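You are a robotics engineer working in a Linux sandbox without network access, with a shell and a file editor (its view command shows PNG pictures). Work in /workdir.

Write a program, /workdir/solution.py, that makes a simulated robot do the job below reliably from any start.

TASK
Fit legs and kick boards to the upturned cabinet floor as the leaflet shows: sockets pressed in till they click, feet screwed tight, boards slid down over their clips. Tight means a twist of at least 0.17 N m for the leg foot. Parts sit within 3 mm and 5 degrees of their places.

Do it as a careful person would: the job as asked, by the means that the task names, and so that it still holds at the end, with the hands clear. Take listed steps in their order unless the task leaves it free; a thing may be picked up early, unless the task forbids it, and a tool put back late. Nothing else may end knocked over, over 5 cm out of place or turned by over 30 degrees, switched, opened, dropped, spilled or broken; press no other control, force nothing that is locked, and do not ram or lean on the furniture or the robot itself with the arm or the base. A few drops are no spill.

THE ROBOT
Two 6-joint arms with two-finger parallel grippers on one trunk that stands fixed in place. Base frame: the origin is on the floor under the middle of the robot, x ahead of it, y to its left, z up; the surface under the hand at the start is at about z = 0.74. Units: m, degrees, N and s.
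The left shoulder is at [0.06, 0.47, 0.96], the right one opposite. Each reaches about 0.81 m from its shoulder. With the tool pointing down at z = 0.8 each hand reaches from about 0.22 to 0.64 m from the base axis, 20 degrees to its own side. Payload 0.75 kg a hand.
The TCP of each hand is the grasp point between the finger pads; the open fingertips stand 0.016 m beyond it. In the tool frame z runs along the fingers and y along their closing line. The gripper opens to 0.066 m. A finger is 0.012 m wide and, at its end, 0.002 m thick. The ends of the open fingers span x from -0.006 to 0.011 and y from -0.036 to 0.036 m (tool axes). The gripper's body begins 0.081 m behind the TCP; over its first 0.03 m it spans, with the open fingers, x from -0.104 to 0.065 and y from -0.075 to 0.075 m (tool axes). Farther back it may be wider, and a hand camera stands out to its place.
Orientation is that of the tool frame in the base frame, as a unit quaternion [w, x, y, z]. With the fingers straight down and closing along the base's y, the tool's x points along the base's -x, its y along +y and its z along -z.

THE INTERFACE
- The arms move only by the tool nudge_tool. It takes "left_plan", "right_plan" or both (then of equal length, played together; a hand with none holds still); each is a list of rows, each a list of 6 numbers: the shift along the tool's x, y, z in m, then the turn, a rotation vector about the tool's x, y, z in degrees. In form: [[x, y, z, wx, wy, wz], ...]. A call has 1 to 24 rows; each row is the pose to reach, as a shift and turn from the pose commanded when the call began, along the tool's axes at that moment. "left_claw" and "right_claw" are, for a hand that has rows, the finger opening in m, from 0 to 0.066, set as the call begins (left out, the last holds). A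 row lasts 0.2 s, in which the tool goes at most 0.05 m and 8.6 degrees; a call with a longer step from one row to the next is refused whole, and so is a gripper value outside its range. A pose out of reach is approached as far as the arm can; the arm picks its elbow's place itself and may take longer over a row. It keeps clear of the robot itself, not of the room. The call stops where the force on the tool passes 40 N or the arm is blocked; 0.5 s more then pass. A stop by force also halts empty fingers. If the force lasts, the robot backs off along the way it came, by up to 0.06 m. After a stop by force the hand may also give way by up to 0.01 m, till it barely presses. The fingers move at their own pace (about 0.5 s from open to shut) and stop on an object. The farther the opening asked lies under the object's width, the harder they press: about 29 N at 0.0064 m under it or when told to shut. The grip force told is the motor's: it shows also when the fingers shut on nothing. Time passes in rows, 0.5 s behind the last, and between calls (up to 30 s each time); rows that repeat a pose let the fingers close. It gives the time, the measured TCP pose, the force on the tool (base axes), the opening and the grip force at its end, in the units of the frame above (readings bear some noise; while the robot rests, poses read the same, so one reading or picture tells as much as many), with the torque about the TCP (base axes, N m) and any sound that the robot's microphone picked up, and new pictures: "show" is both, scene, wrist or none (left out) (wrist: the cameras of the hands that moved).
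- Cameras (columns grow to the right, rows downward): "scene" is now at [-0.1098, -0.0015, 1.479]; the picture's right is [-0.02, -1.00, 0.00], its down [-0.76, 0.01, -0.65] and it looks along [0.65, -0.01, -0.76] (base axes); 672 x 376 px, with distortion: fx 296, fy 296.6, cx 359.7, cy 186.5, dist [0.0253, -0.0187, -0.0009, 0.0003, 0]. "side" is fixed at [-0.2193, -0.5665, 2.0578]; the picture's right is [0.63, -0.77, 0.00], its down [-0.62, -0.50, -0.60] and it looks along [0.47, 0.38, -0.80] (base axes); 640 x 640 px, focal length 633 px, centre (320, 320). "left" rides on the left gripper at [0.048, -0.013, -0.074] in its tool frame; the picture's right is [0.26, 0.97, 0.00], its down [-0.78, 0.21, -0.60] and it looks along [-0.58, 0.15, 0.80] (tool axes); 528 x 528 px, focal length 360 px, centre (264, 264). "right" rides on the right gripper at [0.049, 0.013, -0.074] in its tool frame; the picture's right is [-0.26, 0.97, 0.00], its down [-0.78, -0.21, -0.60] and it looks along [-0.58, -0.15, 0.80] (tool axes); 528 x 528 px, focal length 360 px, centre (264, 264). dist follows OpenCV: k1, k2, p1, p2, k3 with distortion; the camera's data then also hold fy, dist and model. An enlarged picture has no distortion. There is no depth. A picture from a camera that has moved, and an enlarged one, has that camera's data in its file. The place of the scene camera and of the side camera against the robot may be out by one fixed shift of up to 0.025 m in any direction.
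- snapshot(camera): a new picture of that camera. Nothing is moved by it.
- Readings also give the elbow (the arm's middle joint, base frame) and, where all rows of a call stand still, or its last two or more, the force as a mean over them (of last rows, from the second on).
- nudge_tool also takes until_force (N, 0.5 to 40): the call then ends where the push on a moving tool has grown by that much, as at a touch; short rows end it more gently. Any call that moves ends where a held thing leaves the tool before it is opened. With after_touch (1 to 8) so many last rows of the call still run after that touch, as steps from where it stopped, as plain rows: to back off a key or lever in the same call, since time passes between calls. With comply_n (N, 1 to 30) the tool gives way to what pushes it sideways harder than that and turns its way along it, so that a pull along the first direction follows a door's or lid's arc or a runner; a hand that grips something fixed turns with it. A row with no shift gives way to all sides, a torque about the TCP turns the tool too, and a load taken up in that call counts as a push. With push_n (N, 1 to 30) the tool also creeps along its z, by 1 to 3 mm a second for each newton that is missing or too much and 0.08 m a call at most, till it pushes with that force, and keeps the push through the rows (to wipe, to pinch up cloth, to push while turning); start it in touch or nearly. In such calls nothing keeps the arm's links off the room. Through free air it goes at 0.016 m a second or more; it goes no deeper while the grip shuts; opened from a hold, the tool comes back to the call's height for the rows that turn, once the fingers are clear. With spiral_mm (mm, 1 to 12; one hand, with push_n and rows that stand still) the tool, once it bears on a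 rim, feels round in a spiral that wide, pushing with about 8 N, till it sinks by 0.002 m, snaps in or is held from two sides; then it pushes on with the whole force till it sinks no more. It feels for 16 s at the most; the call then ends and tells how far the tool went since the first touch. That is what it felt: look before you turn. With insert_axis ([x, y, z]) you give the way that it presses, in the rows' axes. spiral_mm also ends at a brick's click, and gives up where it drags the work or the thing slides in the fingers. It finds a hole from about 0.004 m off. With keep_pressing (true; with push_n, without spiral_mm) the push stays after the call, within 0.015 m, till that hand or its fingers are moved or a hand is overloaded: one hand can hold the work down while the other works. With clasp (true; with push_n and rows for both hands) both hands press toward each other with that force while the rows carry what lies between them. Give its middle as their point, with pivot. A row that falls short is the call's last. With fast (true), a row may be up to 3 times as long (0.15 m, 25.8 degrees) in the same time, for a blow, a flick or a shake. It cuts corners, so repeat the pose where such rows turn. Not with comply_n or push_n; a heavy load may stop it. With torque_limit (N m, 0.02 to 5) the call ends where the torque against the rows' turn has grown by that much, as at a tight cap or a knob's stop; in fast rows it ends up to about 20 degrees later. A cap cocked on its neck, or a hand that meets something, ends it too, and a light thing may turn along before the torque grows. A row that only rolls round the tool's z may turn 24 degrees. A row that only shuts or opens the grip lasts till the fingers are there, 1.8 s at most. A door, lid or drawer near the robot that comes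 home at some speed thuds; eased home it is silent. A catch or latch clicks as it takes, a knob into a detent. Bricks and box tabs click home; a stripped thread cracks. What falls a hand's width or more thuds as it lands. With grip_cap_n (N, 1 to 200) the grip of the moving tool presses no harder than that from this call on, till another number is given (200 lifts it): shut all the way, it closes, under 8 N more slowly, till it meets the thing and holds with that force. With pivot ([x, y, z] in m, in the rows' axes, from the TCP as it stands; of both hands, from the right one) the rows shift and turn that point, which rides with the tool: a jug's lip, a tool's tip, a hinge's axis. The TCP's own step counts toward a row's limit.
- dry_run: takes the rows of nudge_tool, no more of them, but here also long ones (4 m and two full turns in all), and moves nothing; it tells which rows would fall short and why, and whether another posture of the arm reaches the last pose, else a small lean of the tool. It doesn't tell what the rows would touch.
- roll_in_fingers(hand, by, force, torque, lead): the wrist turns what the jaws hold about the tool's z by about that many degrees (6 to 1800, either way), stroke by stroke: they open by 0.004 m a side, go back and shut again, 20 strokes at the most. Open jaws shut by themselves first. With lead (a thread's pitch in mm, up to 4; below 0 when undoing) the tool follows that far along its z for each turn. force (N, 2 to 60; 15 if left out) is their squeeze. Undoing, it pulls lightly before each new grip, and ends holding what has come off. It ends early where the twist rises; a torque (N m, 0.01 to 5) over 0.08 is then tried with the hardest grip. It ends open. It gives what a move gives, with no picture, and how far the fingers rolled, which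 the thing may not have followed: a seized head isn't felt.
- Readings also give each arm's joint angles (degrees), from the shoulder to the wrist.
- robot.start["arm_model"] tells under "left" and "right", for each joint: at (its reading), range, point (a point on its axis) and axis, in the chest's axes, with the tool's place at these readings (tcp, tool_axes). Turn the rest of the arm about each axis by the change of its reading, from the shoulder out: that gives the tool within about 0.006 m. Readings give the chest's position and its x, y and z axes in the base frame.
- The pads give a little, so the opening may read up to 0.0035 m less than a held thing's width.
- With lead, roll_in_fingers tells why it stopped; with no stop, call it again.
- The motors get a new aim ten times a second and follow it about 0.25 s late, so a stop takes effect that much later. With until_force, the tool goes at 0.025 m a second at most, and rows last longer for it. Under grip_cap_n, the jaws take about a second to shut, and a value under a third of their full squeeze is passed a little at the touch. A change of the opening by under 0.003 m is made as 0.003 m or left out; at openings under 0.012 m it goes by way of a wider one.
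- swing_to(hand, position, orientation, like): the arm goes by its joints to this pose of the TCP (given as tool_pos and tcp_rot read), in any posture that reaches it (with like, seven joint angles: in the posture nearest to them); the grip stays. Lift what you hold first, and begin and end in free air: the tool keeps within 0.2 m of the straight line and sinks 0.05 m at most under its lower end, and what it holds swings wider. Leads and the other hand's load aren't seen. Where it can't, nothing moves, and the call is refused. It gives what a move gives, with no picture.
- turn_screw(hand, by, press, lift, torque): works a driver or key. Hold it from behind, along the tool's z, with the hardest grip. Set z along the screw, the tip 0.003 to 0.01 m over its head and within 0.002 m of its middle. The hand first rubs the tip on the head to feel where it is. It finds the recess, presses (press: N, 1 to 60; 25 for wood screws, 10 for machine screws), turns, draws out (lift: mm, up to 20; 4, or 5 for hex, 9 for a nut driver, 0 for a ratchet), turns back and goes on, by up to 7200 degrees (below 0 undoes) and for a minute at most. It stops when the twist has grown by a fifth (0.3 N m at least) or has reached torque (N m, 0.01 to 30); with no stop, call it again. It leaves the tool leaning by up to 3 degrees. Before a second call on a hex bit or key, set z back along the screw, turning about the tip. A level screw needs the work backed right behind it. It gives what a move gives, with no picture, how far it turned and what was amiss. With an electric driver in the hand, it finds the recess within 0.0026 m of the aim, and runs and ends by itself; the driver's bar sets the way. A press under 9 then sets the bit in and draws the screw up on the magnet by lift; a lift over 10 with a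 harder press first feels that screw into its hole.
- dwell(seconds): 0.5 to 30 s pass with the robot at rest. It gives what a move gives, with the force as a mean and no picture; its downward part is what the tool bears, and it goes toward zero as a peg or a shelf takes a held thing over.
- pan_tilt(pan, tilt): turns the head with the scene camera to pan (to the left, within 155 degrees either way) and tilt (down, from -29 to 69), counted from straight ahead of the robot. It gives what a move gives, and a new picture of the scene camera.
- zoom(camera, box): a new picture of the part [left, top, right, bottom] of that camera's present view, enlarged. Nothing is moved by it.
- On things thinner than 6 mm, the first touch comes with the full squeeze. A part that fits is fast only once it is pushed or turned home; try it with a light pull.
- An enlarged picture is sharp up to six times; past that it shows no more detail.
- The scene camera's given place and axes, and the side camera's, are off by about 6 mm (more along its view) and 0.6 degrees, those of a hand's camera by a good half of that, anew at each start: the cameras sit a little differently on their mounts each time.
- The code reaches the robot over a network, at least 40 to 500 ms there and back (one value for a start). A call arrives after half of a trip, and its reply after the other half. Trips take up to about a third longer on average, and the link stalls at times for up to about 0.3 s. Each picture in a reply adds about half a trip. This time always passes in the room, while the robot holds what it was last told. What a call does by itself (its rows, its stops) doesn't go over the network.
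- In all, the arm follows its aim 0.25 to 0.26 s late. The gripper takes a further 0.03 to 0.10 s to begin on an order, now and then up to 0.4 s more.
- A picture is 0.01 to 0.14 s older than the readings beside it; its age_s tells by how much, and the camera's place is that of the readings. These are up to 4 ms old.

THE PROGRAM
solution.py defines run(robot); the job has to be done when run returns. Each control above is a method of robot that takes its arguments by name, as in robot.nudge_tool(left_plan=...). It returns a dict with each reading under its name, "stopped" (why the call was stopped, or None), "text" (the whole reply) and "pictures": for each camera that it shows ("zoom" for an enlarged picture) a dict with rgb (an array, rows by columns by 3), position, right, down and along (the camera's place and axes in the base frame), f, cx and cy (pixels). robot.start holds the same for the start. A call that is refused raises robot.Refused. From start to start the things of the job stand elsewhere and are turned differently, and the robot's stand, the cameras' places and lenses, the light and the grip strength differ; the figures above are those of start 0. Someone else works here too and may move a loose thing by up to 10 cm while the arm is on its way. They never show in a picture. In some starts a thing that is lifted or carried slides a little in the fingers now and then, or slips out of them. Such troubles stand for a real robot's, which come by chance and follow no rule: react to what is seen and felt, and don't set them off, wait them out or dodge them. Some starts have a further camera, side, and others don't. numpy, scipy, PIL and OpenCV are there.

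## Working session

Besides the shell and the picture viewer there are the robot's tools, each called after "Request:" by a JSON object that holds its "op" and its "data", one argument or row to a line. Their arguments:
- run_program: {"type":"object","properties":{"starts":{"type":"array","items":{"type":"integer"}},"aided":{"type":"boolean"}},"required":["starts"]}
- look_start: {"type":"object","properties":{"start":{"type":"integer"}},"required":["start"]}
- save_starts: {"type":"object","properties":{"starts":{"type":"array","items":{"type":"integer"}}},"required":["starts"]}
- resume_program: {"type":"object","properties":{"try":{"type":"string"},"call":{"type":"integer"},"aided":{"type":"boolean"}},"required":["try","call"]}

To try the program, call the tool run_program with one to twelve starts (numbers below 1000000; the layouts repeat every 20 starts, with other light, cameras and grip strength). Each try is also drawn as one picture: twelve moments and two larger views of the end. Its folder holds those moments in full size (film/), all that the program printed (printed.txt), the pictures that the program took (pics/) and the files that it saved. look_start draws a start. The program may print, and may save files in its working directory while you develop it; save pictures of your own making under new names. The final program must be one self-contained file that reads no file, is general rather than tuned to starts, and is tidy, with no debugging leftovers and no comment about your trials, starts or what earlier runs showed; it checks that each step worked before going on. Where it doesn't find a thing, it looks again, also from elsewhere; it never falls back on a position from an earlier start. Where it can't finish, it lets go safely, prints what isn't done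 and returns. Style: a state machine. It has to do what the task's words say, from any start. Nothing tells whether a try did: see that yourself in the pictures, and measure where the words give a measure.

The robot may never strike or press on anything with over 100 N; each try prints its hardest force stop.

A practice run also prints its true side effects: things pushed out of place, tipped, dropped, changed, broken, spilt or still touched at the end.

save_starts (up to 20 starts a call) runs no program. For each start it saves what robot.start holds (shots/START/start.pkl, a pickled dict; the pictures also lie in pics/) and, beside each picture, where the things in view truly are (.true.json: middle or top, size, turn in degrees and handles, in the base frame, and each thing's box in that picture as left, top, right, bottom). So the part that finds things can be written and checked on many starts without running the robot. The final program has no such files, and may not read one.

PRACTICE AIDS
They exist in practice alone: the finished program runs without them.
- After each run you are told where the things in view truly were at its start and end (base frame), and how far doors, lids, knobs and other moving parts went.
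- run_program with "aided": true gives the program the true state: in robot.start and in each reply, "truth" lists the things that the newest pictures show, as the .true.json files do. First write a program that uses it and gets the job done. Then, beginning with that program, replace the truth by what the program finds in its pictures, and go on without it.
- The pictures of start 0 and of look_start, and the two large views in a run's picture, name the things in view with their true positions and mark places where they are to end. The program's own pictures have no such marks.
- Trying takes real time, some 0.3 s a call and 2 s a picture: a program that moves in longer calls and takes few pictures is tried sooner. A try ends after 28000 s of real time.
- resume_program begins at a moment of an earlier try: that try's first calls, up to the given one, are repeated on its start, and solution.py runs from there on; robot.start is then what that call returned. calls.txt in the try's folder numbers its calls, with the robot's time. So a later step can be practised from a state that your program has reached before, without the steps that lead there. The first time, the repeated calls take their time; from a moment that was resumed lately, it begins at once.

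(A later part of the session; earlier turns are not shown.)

```bash
cd /workdir; cat src/p1_base.py src/p2_shapes.py
```

```text
"""Fit legs, kick boards and corner trim to an upturned cabinet floor.

The floor's hole pattern calibrates the head camera and both arms. Every part is
then found, measured again from the hand, gripped, measured in the fingers, set
in its place and checked. Poses are 4x4 matrices in the base frame; lengths are
in metres and angles in radians unless a name or a helper says otherwise.
"""
import functools
import itertools
from dataclasses import dataclass, field

import cv2
import numpy as np
from scipy.optimize import least_squares
from scipy.spatial import ConvexHull
from scipy.spatial.transform import Rotation

MM = 1e-3
DEG = np.pi / 180
BENCH_Z = 0.74
UP = np.array([0.0, 0.0, 1.0])


# ---------------------------------------------------------------- poses

def pose(position=(0, 0, 0), rotation=None):
    out = np.eye(4)
    out[:3, 3] = position
    if rotation is not None:
        out[:3, :3] = rotation
    return out


def shift(x=0.0, y=0.0, z=0.0):
    return pose((x, y, z))


def axis_turn(axis, angle):
    """Rotation matrices about a coordinate axis, for one angle or an array."""
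    angle = np.asarray(angle, float)
    i, j = (axis + 1) % 3, (axis + 2) % 3
    out = np.zeros(angle.shape + (3, 3))
    out[..., axis, axis] = 1
    out[..., i, i] = out[..., j, j] = np.cos(angle)
    out[..., j, i] = np.sin(angle)
    out[..., i, j] = -out[..., j, i]
    return out


def turn(axis, degrees):
    return pose(rotation=axis_turn("xyz".index(axis), degrees * DEG))


def inverse(frame):
    out = np.zeros_like(frame)
    back = np.swapaxes(frame[..., :3, :3], -1, -2)
    out[..., :3, :3] = back
    out[..., :3, 3] = -(back @ frame[..., :3, 3:])[..., 0]
    out[..., 3, 3] = 1
    return out


def apply(frame, points):
    return points @ np.swapaxes(frame[..., :3, :3], -1, -2) + frame[..., None, :3, 3]


def step_pose(step):
    """The pose for a shift and a rotation vector."""
    return pose(step[:3], cv2.Rodrigues(np.asarray(step[3:], float))[0])


def pose_step(frame):
    """The shift and the rotation vector of a pose."""
    return np.concatenate([frame[..., :3, 3], Rotation.from_matrix(frame[..., :3, :3]).as_rotvec()], -1)


def gap(a, b):
    """Distance and angle between two poses."""
    step = pose_step(inverse(a) @ b)
    return np.linalg.norm(step[:3]), np.linalg.norm(step[3:])


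def blend(a, b, share):
    return a @ step_pose(pose_step(inverse(a) @ b) * share)


def heading(frame):
    return np.arctan2(frame[1, 0], frame[0, 0])


def unit(vectors):
    return vectors / np.maximum(np.linalg.norm(vectors, axis=-1, keepdims=True), 1e-12)


def quaternion_pose(position, wxyz):
    return pose(position, Rotation.from_quat(np.roll(wxyz, -1)).as_matrix())


TOOL_DOWN = turn("y", 180)


class Trouble(Exception):
    """A step did not work out."""
# ---------------------------------------------------------------- shapes

class Hulls:
    """Convex solids, each kept as its bounding planes."""

    def __init__(self, clouds):
        self.clouds = [np.asarray(cloud, float) for cloud in clouds]
        planes = [np.unique(ConvexHull(cloud).equations.round(8), axis=0) for cloud in self.clouds]
        self.firsts = np.cumsum([0] + [len(one) for one in planes[:-1]])
        planes = np.concatenate(planes)
        self.normals, self.levels = planes[:, :3].T, planes[:, 3]
        self.corners = np.concatenate(self.clouds)
        self.low, self.high = self.corners.min(0), self.corners.max(0)
        self.middle = (self.low + self.high) / 2
        self.radius = np.linalg.norm(self.corners - self.middle, axis=1).max()

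    def distance(self, points):
        """A lower bound of each point's distance; negative inside."""
        return np.maximum.reduceat(points @ self.normals + self.levels, self.firsts, -1).min(-1)

    def hides(self, points, eye, margin=0.0):
        """Whether a solid, grown by the margin, lies between each point and the eye."""
        heights = points @ self.normals + self.levels - margin
        rates = (eye - points) @ self.normals
        rates[abs(rates) < 1e-12] = 1e-12
        shares = -heights / rates
        enter = np.maximum.reduceat(np.where(rates < 0, shares, 0), self.firsts, -1)
        leave = np.minimum.reduceat(np.where(rates > 0, shares, 1), self.firsts, -1)
        return (np.maximum(enter, 0) < np.minimum(leave, 1)).any(-1)


@dataclass
class Prism:
    """An upright prism over a counter-clockwise outline."""
    outline: np.ndarray
    bottom: float
    top: float
    round: bool = False

    def corners(self):
        return np.array([[x, y, z] for x, y in self.outline for z in (self.bottom, self.top)])

    def edges(self, spacing):
        """Rows of a point on an edge, the two faces' normals, and whether the edge is smooth."""
        following = np.roll(self.outline, -1, 0)
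        normals = unit(np.c_[(following - self.outline)[:, ::-1] * [1, -1], np.zeros(len(following))])
        rows = []
        for k, (one, other) in enumerate(zip(self.outline, following)):
            rows += [np.r_[point, normals[k], sign * UP, 0]
                     for sign, z in ((-1, self.bottom), (1, self.top))
                     for point in along(np.r_[one, z], np.r_[other, z], spacing)]
            rows += [np.r_[point, normals[k - 1], normals[k], self.round]
                     for point in along(np.r_[one, self.bottom], np.r_[one, self.top], spacing)]
        return np.array(rows)


def along(one, other, spacing):
    count = max(1, round(np.linalg.norm(other - one) / spacing))
    return one + (other - one) * (np.arange(count)[:, None] + 0.5) / count


def box(x, y, z):
    """A box from its spans in millimetres; a single number spans both ways."""
    (x0, x1), (y0, y1), (z0, z1) = (np.sort(span if np.ndim(span) else (-span, span)) * MM for span in (x, y, z))
    return Prism(np.array([[x0, y0], [x1, y0], [x1, y1], [x0, y1]]), z0, z1)


def rod(radius, z, x=0.0, y=0.0, sides=16):
    angles = np.arange(sides) * 2 * np.pi / sides
    radius = radius * 2 / (1 + np.cos(np.pi / sides))
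    return Prism((np.c_[np.cos(angles), np.sin(angles)] * radius + [x, y]) * MM, z[0] * MM, z[1] * MM, True)


def tube(inner, outer, z):
    return [box(*spans, z) for sign in (-1, 1)
            for spans in (((sign * inner, sign * outer), outer), (outer, (sign * inner, sign * outer)))]


class Shape(Hulls):
    """A rigid thing made of prisms, with the edges by which it is seen."""

    def __init__(self, prisms, fillet=0.0, rings=(), spacing=2.0):
        super().__init__([prism.corners() for prism in prisms])
        self.spacing = spacing
        rows = np.concatenate([prism.edges(spacing * MM) for prism in prisms])
        point, one, other = rows[:, :3], rows[:, 3:6], rows[:, 6:9]
        beside, across, beyond = (self.distance(point + 0.05 * MM * unit(way)) < 0
                                  for way in (one - other, other - one, one + other))
        smooth = rows[:, 9] > 0
        convex = ~beyond & (smooth | ~beside & ~across)
        concave = beyond & (beside != across) & ~smooth
        rows[concave & beside, 3:6] *= -1
        rows[concave & across, 6:9] *= -1
        rows = np.c_[rows, convex, convex * ~smooth * fillet * MM][convex | concave]
        for radius, x, y, z in rings:
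            angles = np.linspace(0, 2 * np.pi, max(16, round(2 * np.pi * radius / spacing)), endpoint=False)
            spokes = np.c_[np.cos(angles), np.sin(angles), np.zeros(len(angles))]
            rows = np.r_[rows, [np.r_[(radius * spoke + [x, y, z]) * MM, UP, unit(UP + 0.01 * spoke), 0, 0, 0]
                                for spoke in spokes]]
        _, kept = np.unique(rows[:, :3].round(5), axis=0, return_index=True)
        rows = rows[np.sort(kept)]
        self.points, self.faces = rows[:, :3], rows[:, 3:9].reshape(-1, 2, 3)
        self.smooth, self.convex, self.fillets = rows[:, 9] > 0, rows[:, 10] > 0, rows[:, 11:]
        self.tangents = unit(np.cross(self.faces[:, 0], self.faces[:, 1]))

    def outline(self, eye):
        """Points and directions of the edges seen from an eye, and which of them are contours."""
        sight = unit(eye - self.points)
        facing = (self.faces @ sight[..., None])[..., 0]
        contour = (facing.prod(1) < 0) & self.convex
        outward = self.faces.sum(1)
        sideways = unit(np.cross(self.tangents, sight))
        sideways *= np.sign((sideways * outward).sum(1, keepdims=True))
        seen = contour | ((facing.min(1) > 0.12) & ~self.smooth)
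        seen[seen] = ~self.hides(self.points[seen] + 0.1 * MM * outward[seen], eye)
        points = self.points + self.fillets * (np.where(contour[:, None], sideways, unit(outward)) - outward)
        return np.flatnonzero(seen), points[seen], sideways[seen], contour[seen]


def finger(side, opening):
    """The corners of a finger's blade and of its root, in the tool's frame."""
    sections = np.array([[16, 1, 4, 0, 2.5], [-3, -6, 11, 1, 7], [-30, -18, 19, 3, 19], [-54, -27, 27, 5, 26],
                         [-62, -27, 27, 5, 28], [-82, -24, 24, 4, 33]]) * MM
    corners = np.array([[[x, side * (opening / 2 + y), z] for x in spans[:2] for y in spans[2:]]
                        for z, *spans in sections])
    return [corners[:4].reshape(-1, 3), corners[3:].reshape(-1, 3)]


@functools.cache
def fingers(opening):
    return Hulls(finger(1, opening) + finger(-1, opening))


def hand_body(side):
    return [part.corners() for part in (box(28, 76, (-106, -79)), box((26, 64), (2 * side, -25 * side), (-99, -75)),
                                        box((-118, -40), 27, (-142, -101)), box((-42, 30), 30, (-215, -90)))]


FLOOR_Z = BENCH_Z + 18 * MM
CORNERS = np.array([[-1, 1, 0], [-1, -1, 0], [1, -1, 0], [1, 1, 0]])
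LEGS = CORNERS * [65 * MM, 85 * MM, 0]
HOLES = (LEGS[:, None] + CORNERS * 16 * MM).reshape(-1, 3)


def board(length, rails):
    strips = [box((x + side * inner, x + side * 13.4), y, (0, 90))
              for x in rails for side in (-1, 1) for inner, y in ((10.8, (0, 4.2)), (4.9, (4.2, 6.7)))]
    return Shape([box(length / 2, (-16, 0), (0, 90))] + strips, 0.4, spacing=2.5)


SOCKET = Shape([box(26.7, 26.7, (11, 16))] + tube(15.15, 20.3, (16, 39.9))
               + [rod(3.5, (0, 11), 16 * x, 16 * y, 8) for x, y, _ in CORNERS], 0.8)
POST = Shape([box(14.7, 14.7, (0, 79.9))], 0.75, [(11.4, 0, 0, 79.9)])
CLIP = Shape(tube(15.4, 18.7, (0, 13.9)) + [box((18.7, 32.1), 4, (3, 11)), box((32.1, 34.6), 9.9, (0, 13.9))], 0.7, spacing=1.5)
FOOT = Shape([rod(10, (0, 26)), rod(23.9, (26, 38))], 0.5, [(18.0, 0, 0, 38)])
LONG_BOARD = board(270, (-70, 100))
SHORT_BOARD = board(215, (-72.5, 57.5))
TRIM = Shape([box((-10.6, 7.6), (-10.6, 7.6), (0, 90))]
             + [box(*spans[::way], (0, 90)) for way in (1, -1)
                for spans in (((-10.6, -8.7), (7.6, 17.2)), ((8.7, 10.6), (7.6, 17.2)))], 0.2)

PANEL = Shape([box((-155, 115), 150, (-18, 0))], 0.5, [(4.1, x / MM, y / MM, 0) for x, y, _ in HOLES], 4.0)
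STRIP = Shape([box(150, 26.5, (0, 22))], 0.5, [(11.5, 78 * k, 0, 22) for k in (-1.5, -0.5, 0.5, 1.5)], 4.0)
RACK = Shape([box(40, 65, (0, 8))] + [box(40, y, (8, 35)) for y in ((-65, -46.5), 29.5, (46.5, 65))], 0.5, spacing=4.0)
CARD = Shape([box((0, 2), 210, (0, 290))], spacing=6.0)
```

```bash
cd /workdir; cat src/p3_vision.py src/p4_arm.py
```

```text
# ---------------------------------------------------------------- pictures

def camera_pose(picture):
    return pose(picture["position"], Rotation.from_matrix(
        np.array([picture["right"], picture["down"], picture["along"]]).T).as_matrix())


class View:
    """A picture without distortion, and the true pose of its camera."""

    def __init__(self, picture, frame):
        self.rgb, self.frame, self.focal = picture["rgb"], frame, picture["f"]
        self.centre = np.array([picture["cx"], picture["cy"]]) - 0.5
        self.size = np.array(self.rgb.shape[1::-1])
        self.screens, self.grains = [], {}

    def shades(self):
        return np.log(cv2.GaussianBlur(self.rgb.astype(np.float32), (0, 0), 0.7) + 14)

    def grain(self, shrink):
        """The doubled direction of the edges in a shrunk picture, weighted by their clearness."""
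        if shrink not in self.grains:
            small = cv2.resize(self.shades, None, fx=1 / shrink, fy=1 / shrink, interpolation=cv2.INTER_AREA)
            dx, dy = (cv2.Scharr(small, -1, *way) / 32 for way in ((1, 0), (0, 1)))
            xx, xy, yy = (dx * dx).sum(2), (dx * dy).sum(2), (dy * dy).sum(2)
            self.grains[shrink] = cv2.GaussianBlur(np.dstack([xx - yy, 2 * xy]) / (xx + yy + 0.1 ** 2)[..., None], (0, 0), 0.7)
        return self.grains[shrink]

    def sample(self, image, pixels):
        flat = pixels.reshape(-1, pixels.shape[-2], 2).astype(np.float32)
        values = cv2.remap(image, flat, None, cv2.INTER_LINEAR, borderMode=cv2.BORDER_REPLICATE)
        return values.reshape(pixels.shape[:-1] + (-1,))

    def clear(self, points, others=()):
        """Which points are in the picture, and hidden neither by the hand nor by other things."""
        seen = self.shows(self.pixels(points))
        for hulls, frame, margin in [*self.screens, *others]:
            back = inverse(frame)
            seen[seen] = ~hulls.hides(apply(back, points[seen]), apply(back, self.eye[None])[0], margin)
        return seen

    @property
    def eye(self):
        return self.frame[:3, 3]

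    def pixels(self, points):
        local = (points - self.eye) @ self.frame[:3, :3]
        return self.focal * local[..., :2] / np.maximum(local[..., 2:], 1e-3) + self.centre

    def shows(self, pixels, margin=2):
        return ((pixels > margin) & (pixels < self.size - 1 - margin)).all(-1)

    def rays(self, pixels):
        flat = (pixels - self.centre) / self.focal
        return np.concatenate([flat, np.ones_like(flat[..., :1])], -1) @ self.frame[:3, :3].T

    @property
    def matrix(self):
        """Takes a ray in the base's axes to its pixel."""
        return np.array([[self.focal, 0, self.centre[0]], [0, self.focal, self.centre[1]], [0, 0, 1]]) @ self.frame[:3, :3].T

    def box(self, points, margin):
        """The part of the picture to enlarge so as to take in these points."""
        pixels = np.clip(self.pixels(points), 0, self.size)
        spans = np.ptp(pixels, axis=0) + 2 * margin * self.focal / np.linalg.norm(np.mean(points, 0) - self.eye)
        half = np.clip((spans / self.size).max(), 1 / 6, 1) * self.size / 2
        middle = np.clip((pixels.min(0) + pixels.max(0)) / 2, half, self.size - half)
        return np.r_[middle - half, middle + half].round().astype(int).tolist()

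    def on_level(self, pixels, height):
        rays = self.rays(pixels)
        return self.eye + rays * (height - self.eye[2]) / rays[..., 2:]


def dark_spots(view):
    """Centres of small dark spots on light wood."""
    grey = cv2.GaussianBlur(view.rgb[..., 0].astype(np.float32), (0, 0), 0.6)
    ground = cv2.morphologyEx(grey, cv2.MORPH_CLOSE, np.ones((25, 25), np.uint8))
    count, labels, stats, _ = cv2.connectedComponentsWithStats((grey < 0.68 * ground).astype(np.uint8))
    spots = []
    for label in range(1, count):
        x, y, w, h, area = stats[label]
        if not (8 <= area <= 500 and area > 0.55 * w * h
                and view.shows(np.array([[x, y], [x + w, y + h]]), 4).all()):
            continue
        window = np.s_[y - 4:y + h + 4, x - 4:x + w + 4]
        spot = (labels[window] == label).astype(np.uint8)
        near = cv2.dilate(spot, np.ones((5, 5), np.uint8)) > 0
        ring = (cv2.dilate(spot, np.ones((9, 9), np.uint8)) > 0) & ~near
        level = np.median(grey[window][ring])
        weights = np.clip((0.95 * level - grey[window]) / (0.45 * level), 0, 1) * near
        if grey[window][ring].min() > 0.85 * level and weights.sum() > 3:
            spots.append((np.mgrid[window] * weights).sum((1, 2))[::-1] / weights.sum())
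    return np.reshape(spots, (-1, 2))


def find_holes(view, least=11):
    """The camera's pose in the floor's frame, from the floor's sixteen holes; else None."""
    spots = dark_spots(view)
    if len(spots) < least:
        return None
    seen = view.on_level(spots, FLOOR_Z)[:, :2]
    pattern = HOLES[:, :2] @ axis_turn(2, np.arange(-21, 22, 3) * DEG)[:, :2, :2]
    guesses = (pattern[:, None] - pattern[:, :, None])[:, :, None] + seen[:, None]
    guesses = guesses.reshape(-1, len(HOLES), 2)
    misses = np.linalg.norm(guesses[:, :, None] - seen, axis=-1).min(2)
    for guess in guesses[np.argsort(np.minimum(misses, 14 * MM).sum(1))[:12]]:
        for limit in (13 * MM, 8 * MM, 5 * MM):
            distances = np.linalg.norm(guess[:, None] - seen, axis=-1)
            nearest, hit = distances.argmin(1), distances.min(1) < limit
            plane = np.c_[HOLES[:, :2], np.ones(len(HOLES))]
            guess = plane @ np.linalg.lstsq(plane[hit], seen[nearest[hit]])[0]
        if len(set(nearest[hit])) < least:
            continue
        flat = (spots[nearest[hit]] - view.centre) / view.focal
        _, spin, place = cv2.solvePnP(HOLES[hit], flat, np.eye(3), None, flags=cv2.SOLVEPNP_IPPE)
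        spin, place = cv2.solvePnPRefineLM(HOLES[hit], flat, np.eye(3), None, spin, place)
        floor = step_pose(np.r_[place.ravel(), spin.ravel()])
        local = apply(floor, HOLES[hit])
        if abs(local[:, :2] / local[:, 2:] - flat).max() * view.focal < 0.6:
            return inverse(floor)
    return None


class Trace:
    """A shape's edges in one view, each with the steps of colour that lie across it."""

    def __init__(self, view, shape, frame, reach, others=()):
        index, points, sideways, contour = shape.outline(apply(inverse(frame), view.eye[None])[0])
        seen = view.clear(apply(frame, points), others)
        self.view, self.index, self.points, self.contour = view, index[seen], points[seen], contour[seen]
        self.sight = seen.sum() / max(1, len(seen))
        if not seen.any():
            return
        world = apply(frame, self.points)
        self.pixels = view.pixels(world)
        ways = unit(view.pixels(world + MM * shape.tangents[self.index] @ frame[:3, :3].T) - self.pixels)
        self.normals = ways[:, ::-1] * [1, -1]
        across = ((view.pixels(world + MM * sideways[seen] @ frame[:3, :3].T) - self.pixels) * self.normals).sum(1)
        self.normals *= np.where(across < 0, -1, 1)[:, None]
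        self.scale = view.focal / np.median((world - view.eye) @ view.frame[:3, 2])
        steps = np.arange(-round(reach * self.scale) - 3, round(reach * self.scale) + 4)
        line = self.pixels[:, None] + steps[:, None] * self.normals[:, None]
        spread = max(1.0, 0.5 * MM * self.scale)
        profile = np.mean([view.sample(view.shades, line + k * spread * ways[:, None]) for k in (-1, 0, 1)], 0)
        slope = np.linalg.norm(profile[:, 2:] - profile[:, :-2], axis=-1) / 2
        before, here, after = slope[:, :-2], slope[:, 1:-1], slope[:, 2:]
        self.places = steps[2:-2] + np.clip((after - before) / np.maximum(4 * here - 2 * (before + after), 1e-6), -1, 1)
        self.strengths = (here > before) * (here >= after) * here ** 2 / (here ** 2 + 0.06 ** 2)

    def misses(self, frame):
        return ((self.view.pixels(apply(frame, self.points)) - self.pixels) * self.normals).sum(1)

    def pull(self, frame, blur):
        """For each edge point, the way in metres to the likeliest step, and its weight."""
        gaps = self.places - self.misses(frame)[:, None]
        likely = self.strengths * np.exp(-0.5 * (gaps / max(blur * self.scale, 0.7)) ** 2)
        best = np.arange(len(gaps)), likely.argmax(1)
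        return gaps[best] / self.scale, likely[best]


def edge_scores(view, shape, frame, shifts, coarse=MM, others=(), most=160):
    """How well the picture's edges suit a shape moved by each of these shifts."""
    index, points, _, contour = shape.outline(apply(inverse(frame), view.eye[None])[0])
    points = apply(frame, points)
    chosen = np.flatnonzero(view.clear(points, others))
    chosen = chosen[::len(chosen) // most + 1]
    if len(chosen) < 10:
        return np.zeros(len(shifts))
    points, trust = points[chosen], np.where(contour[chosen], 1.0, 0.5)
    ways = unit(view.pixels(points + MM * shape.tangents[index[chosen]] @ frame[:3, :3].T) - view.pixels(points))
    wanted = -np.c_[ways[:, 0] ** 2 - ways[:, 1] ** 2, 2 * ways.prod(1)] * trust[:, None] / trust.sum()
    shrink = max(1, round(coarse * view.focal / np.linalg.norm(points.mean(0) - view.eye)))
    local, moves = ((points - view.eye) @ view.frame[:3, :3]).astype(np.float32), shifts @ view.frame[:3, :3]
    local = local + moves.astype(np.float32)[:, None]
    pixels = local[..., :2] / local[..., 2:] * np.float32(view.focal / shrink) + np.float32((view.centre + 0.5) / shrink - 0.5)
    return view.sample(view.grain(shrink), pixels).reshape(len(shifts), -1) @ wanted.ravel()


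def disc(radius, step):
    """Level shifts on a grid within a radius."""
    ticks = np.arange(-(radius // step), radius // step + 1) * step
    shifts = np.array([[x, y, 0] for x in ticks for y in ticks])
    return shifts[np.linalg.norm(shifts, axis=1) <= radius]


def spun(frame, centre, spin):
    """A pose turned about a point by a turn given in the base's axes."""
    return pose(centre) @ spin @ pose(-centre) @ frame


def search_shape(shape, frame, views, radius, angles=(0,), others=(), step=1.2 * MM):
    """The best suited pose among level shifts and turns of a first guess."""
    shifts, centre, best = disc(radius, step), apply(frame, shape.middle[None])[0], (-np.inf, frame)
    for angle in angles:
        turned = spun(frame, centre, turn("z", angle))
        scores = np.mean([edge_scores(view, shape, turned, shifts, step, others) for view in views], 0)
        if scores.max() > best[0]:
            best = scores.max(), pose(shifts[scores.argmax()]) @ turned
    return best[1], best[0]


LEVEL = (0, 1, 5)
UPRIGHT = (0, 1, 2, 5)
FREE = (0, 1, 2, 3, 4, 5)


def fit_shape(shape, frame, views, free=LEVEL, blurs=(2.0, 1.0, 0.5, 0.3), others=(), slack=(5 * MM, 6 * DEG)):
    """Move a shape onto its edges in the views; give its pose and the share of edges found."""
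    basis = np.eye(6)[list(free)]
    middle = pose(apply(frame, shape.middle[None])[0])
    stiffness = np.diag((0.3 * MM / (basis @ np.repeat(slack, 3))) ** 2)
    values, start, share = np.zeros(len(basis)), inverse(middle) @ frame, 0.0

    def moved(values):
        return middle @ step_pose(values @ basis) @ start

    for blur in np.array(blurs) * MM:
        traces = [Trace(view, shape, moved(values), 2.5 * blur, others) for view in views]
        traces = [trace for trace in traces if len(trace.index) > 5]
        if not traces:
            return frame, 0.0
        rates = np.concatenate([np.array([trace.misses(moved(values + 1e-5 * step)) for step in np.eye(len(basis))]).T
                                / (1e-5 * trace.scale) for trace in traces])
        trust = np.concatenate([np.where(trace.contour, 1.0, 0.5) for trace in traces])
        for _ in range(4):
            gaps, weights = np.concatenate([trace.pull(moved(values), blur) for trace in traces], 1)
            weighted = rates.T * weights * trust
            values = values + np.linalg.solve(weighted @ rates + stiffness, weighted @ gaps - stiffness @ values)
        share = np.average(weights, weights=trust)
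    return moved(values), share


# ---------------------------------------------------------------- arms

UPPER_ARM = np.array([0.06, 0.0, 0.30])
FOREARM = 0.30
HAND_LENGTH = 0.1997
FLANGE = axis_turn(1, np.pi / 2)
JOINT_LOW = np.array([-170, -98, 19, -170, 7, -170]) * DEG
JOINT_HIGH = np.array([170, 69.3, 172, 170, 123, 170]) * DEG
SLACK = np.array([2, 2, 6, 2, 2, 2]) * DEG
OPEN = 0.066


def chain(shoulder, joints):
    """Tool poses, and each joint's point and axis, for joint angles (..., 6)."""
    joints = np.asarray(joints, float)
    links = (None, None, UPPER_ARM, np.array([FOREARM, 0, 0]), None, None)
    point = np.broadcast_to(shoulder, joints.shape[:-1] + (3,))
    frame, points, axes = np.eye(3), [], []
    for k, axis in enumerate((2, 1, 1, 0, 1, 0)):
        if links[k] is not None:
            point = point + frame @ links[k]
        frame = frame @ axis_turn(axis, joints[..., k] - (np.pi / 2 if k == 2 else 0))
        points.append(point)
        axes.append(frame[..., axis])
    tool = np.zeros(joints.shape[:-1] + (4, 4))
    tool[..., :3, :3] = frame @ FLANGE
    tool[..., :3, 3] = point + HAND_LENGTH * frame[..., 0]
    tool[..., 3, 3] = 1
    return tool, np.stack(points, -2), np.stack(axes, -2)


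def joints_for(shoulder, tool):
    """Elbow-up joint angles for tool poses (..., 4, 4); NaN where out of reach."""
    wrist = tool[..., :3, 3] - HAND_LENGTH * tool[..., :3, 2] - shoulder
    upper, crank = np.linalg.norm(UPPER_ARM), np.arctan2(UPPER_ARM[0], UPPER_ARM[2])
    cosine = ((wrist ** 2).sum(-1) - upper ** 2 - FOREARM ** 2) / (2 * upper * FOREARM)
    bend = np.arccos(np.where(abs(cosine) < 1, cosine, np.nan))
    waist = np.arctan2(wrist[..., 1], wrist[..., 0])
    lift = (np.arctan2(np.hypot(wrist[..., 0], wrist[..., 1]), wrist[..., 2]) - crank
            - np.arctan2(FOREARM * np.sin(bend), upper + FOREARM * cosine))
    forearm = axis_turn(2, waist) @ axis_turn(1, lift + bend + crank - np.pi / 2)
    rest = np.swapaxes(forearm, -1, -2) @ tool[..., :3, :3] @ FLANGE.T
    return np.stack([waist, lift, bend + crank,
                     np.arctan2(rest[..., 1, 0], -rest[..., 2, 0]),
                     np.arccos(np.clip(rest[..., 0, 0], -1, 1)),
                     np.arctan2(rest[..., 0, 1], rest[..., 0, 2])], -1)


class Arm:
    """One arm: calibrated kinematics, and control that makes up for sag and friction."""

    STIFFNESS = np.array([200.0, 280.0, 235.0, 47.0, 125.0, 35.0])
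    TOLERANCE = np.array([0.025, 0.03, 0.04, 0.07, 0.06, 0.12]) * DEG

    def __init__(self, robot, side):
        self.robot, self.side = robot, side
        self.sign = 1 if side == "left" else -1
        self.mirror = np.array([-self.sign, 1, 1, -self.sign, 1, -self.sign])
        start = robot.start
        self.shoulder = np.array(start["arm_model"][side]["point"][1]) + [0, 0, 0.96]
        self.offsets, self.base, self.heard = np.zeros(6), np.eye(4), ""
        self.read(start)
        self.given_mount = inverse(self.tool) @ camera_pose(start["pictures"][side])
        self.mount = self.given_mount
        self.lens, self.finger_margin = start["pictures"][side], 2.5 * MM
        self.aim = self.joints.copy()
        self.sense = np.zeros(6)
        self.rest = self.solve(shift(0.25, 0.55 * self.sign, 1.05) @ TOOL_DOWN)

    def read_tool(self, reply):
        return quaternion_pose(reply[self.side + "_tool_pos"], reply[self.side + "_tcp_rot"])

    def read(self, reply):
        """Take in a reply, merging its rounded readings into fine joint angles."""
        rough = np.delete(reply[self.side + "_joint angles"], 2) * DEG * self.mirror
        tool, points, axes = chain(self.shoulder, rough)
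        told = self.read_tool(reply)
        elbow_rate = np.cross(axes, points[2] - points).T * [1, 1, 0, 0, 0, 0]
        rates = np.r_[np.cross(axes, tool[:3, 3] - points).T, elbow_rate, axes.T, np.eye(6)]
        errors = np.r_[told[:3, 3] - tool[:3, 3], reply[self.side + "_elbow"] - points[2],
                       pose_step(told @ inverse(tool))[3:], np.zeros(6)]
        weights = np.repeat([7.0, 3.5, 1.0, 1.0, 1.0], 3)
        self.joints = rough + np.linalg.lstsq(rates * weights[:, None], errors * weights)[0]
        self.force = np.array(reply[self.side + "_ft_force"])
        self.moment = np.array(reply[self.side + "_moment"])
        self.opening = reply[self.side + "_finger_gap"]
        self.heard += reply.get("heard", "")

    def tool_at(self, joints):
        return self.base @ chain(self.shoulder, joints + self.offsets)[0]

    @property
    def tool(self):
        return self.tool_at(self.joints)

    def look(self, points=None, margin=10 * MM):
        """A picture from the hand's camera, whole or enlarged about these points."""
        if points is None:
            picture = self.robot.snapshot(camera=self.side)["pictures"][self.side]
        else:
            box = self.view_from(self.tool, self.opening).box(points, margin)
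            picture = self.robot.zoom(camera=self.side, box=box)["pictures"]["zoom"]
        joints = joints_for(self.shoulder, camera_pose(picture) @ inverse(self.given_mount))
        if abs(joints - self.joints).max() < 3 * DEG:
            self.joints = joints
        return self.view_from(self.tool, self.opening, picture)

    def view_from(self, tool, opening, picture=None):
        view = View(picture or self.lens, tool @ self.mount)
        view.screens = [(fingers(round(opening, 3)), tool, self.finger_margin)]
        return view

    def solve(self, tool, slack=0.0):
        """Joint readings that put the tool truly at these poses; NaN where none do."""
        joints = joints_for(self.shoulder, inverse(self.base) @ tool) - self.offsets
        within = ((joints > JOINT_LOW - slack) & (joints < JOINT_HIGH + slack)).all(-1, keepdims=True)
        return np.where(within, joints, np.nan)

    def gravity(self, joints):
        tool, points, axes = chain(self.shoulder, joints)
        masses = ((0.8, 0.3 * points[1] + 0.7 * points[2], 2), (0.7, (points[2] + points[3]) / 2, 3),
                  (0.9, points[3] + tool[:3, :3] @ [-0.015, 0, 0.09], 6))
        torque = np.zeros(6)
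        for mass, centre, count in masses:
            torque[:count] += (np.cross(centre - points, -9.81 * mass * UP) * axes).sum(1)[:count]
        return torque

    def edges(self, joints):
        """How far the aim must lead each joint to move it backward, and forward."""
        torque = self.gravity(joints)
        sag = -np.array([0, 0.16, 0.14, 0.65, 0.55, 0]) * torque
        friction = np.array([0.24, 0.14, 0.5, 0.18, 0.2, 0.3]) + [0, 0.08, 0, 0, 0, 0] * abs(torque)
        return np.array([sag - friction, sag + friction]) * DEG

    def lead(self, joints, sense):
        back, forth = self.edges(joints)
        return (back + forth) / 2 + sense * (forth - back) / 2

    def yield_to(self, joints, force, point, moment=(0, 0, 0)):
        """The extra aim that makes the hand exert this force at a point, and this moment."""
        _, points, axes = chain(self.shoulder, joints + self.offsets)
        return (np.cross(axes, point - points) @ force + axes @ moment) / self.STIFFNESS

    def swing(self, joints):
        """Go to these joints by the robot's own planner, which also resets the aim."""
        aim = joints + self.lead(joints, 0)
        tool = chain(self.shoulder, aim)[0]
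        reply = self.robot.swing_to(
            hand=self.side, position=tool[:3, 3].tolist(),
            orientation=np.roll(Rotation.from_matrix(tool[:3, :3]).as_quat(), 1).tolist(),
            like=np.insert(aim * self.mirror / DEG, 2, 0).tolist())
        self.aim, self.sense = aim, np.zeros(6)
        self.read(reply)

    def rows_to(self, aims, pace):
        """Split a path of joint aims into steps that a row can take."""
        rows, last = [], self.aim
        for aim in aims:
            for count in itertools.count(1):
                between = np.linspace(last, aim, count + 1)
                tools = chain(self.shoulder, between)[0]
                steps = pose_step(inverse(tools[:-1]) @ tools[1:])
                if np.linalg.norm(steps.reshape(-1, 2, 3) / [[0.046], [7.4 * DEG]], axis=2).max() < pace:
                    break
            rows += list(between[1:])
            last = aim
        return np.array(rows)

    def send(self, aims, claw=None, **options):
        """Play joint aims as rows of the tool's motion."""
        rows = self.rows_to(aims, 3 if options.get("fast") else 1)
        if claw is not None:
            options[self.side + "_claw"] = float(np.clip(claw, 0, OPEN))
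        while len(rows):
            steps = pose_step(inverse(chain(self.shoulder, self.aim)[0]) @ chain(self.shoulder, rows[:24])[0])
            steps[:, 3:] /= DEG
            count = np.argmax(np.r_[np.linalg.norm(steps[:, 3:], axis=1) > 100, True])
            reply = self.robot.nudge_tool(**{self.side + "_plan": steps[:count].tolist()}, **options)
            self.aim, rows = rows[count - 1], rows[count:]
            self.read(reply)
            if reply["stopped"]:
                self.aim = self.joints
                raise Trouble(f"the {self.side} arm was {reply['stopped']}")

    def follow(self, path, claw=None, extra=0.0):
        """Run along a path of joint readings, leading each joint the way it moves."""
        aims, last = [], self.joints
        for joints in path:
            moving = abs(joints - last) > self.TOLERANCE
            self.sense = np.where(moving, np.sign(joints - last), self.sense)
            last = np.where(moving, joints, last)
            aims.append(joints + self.lead(joints, self.sense) + extra)
        self.send(aims, claw)

    def line(self, goal, step=8 * MM, start=None):
        """Joint readings along a straight line of the tool."""
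        start = self.tool if start is None else start
        distance, angle = gap(start, goal)
        count = int(max(distance / step, angle / (step * 3))) + 1
        path = self.solve(np.array([blend(start, goal, (k + 1) / count) for k in range(count)]), SLACK)
        if np.isnan(path).any():
            raise Trouble(f"the {self.side} arm cannot reach that far")
        return path
```

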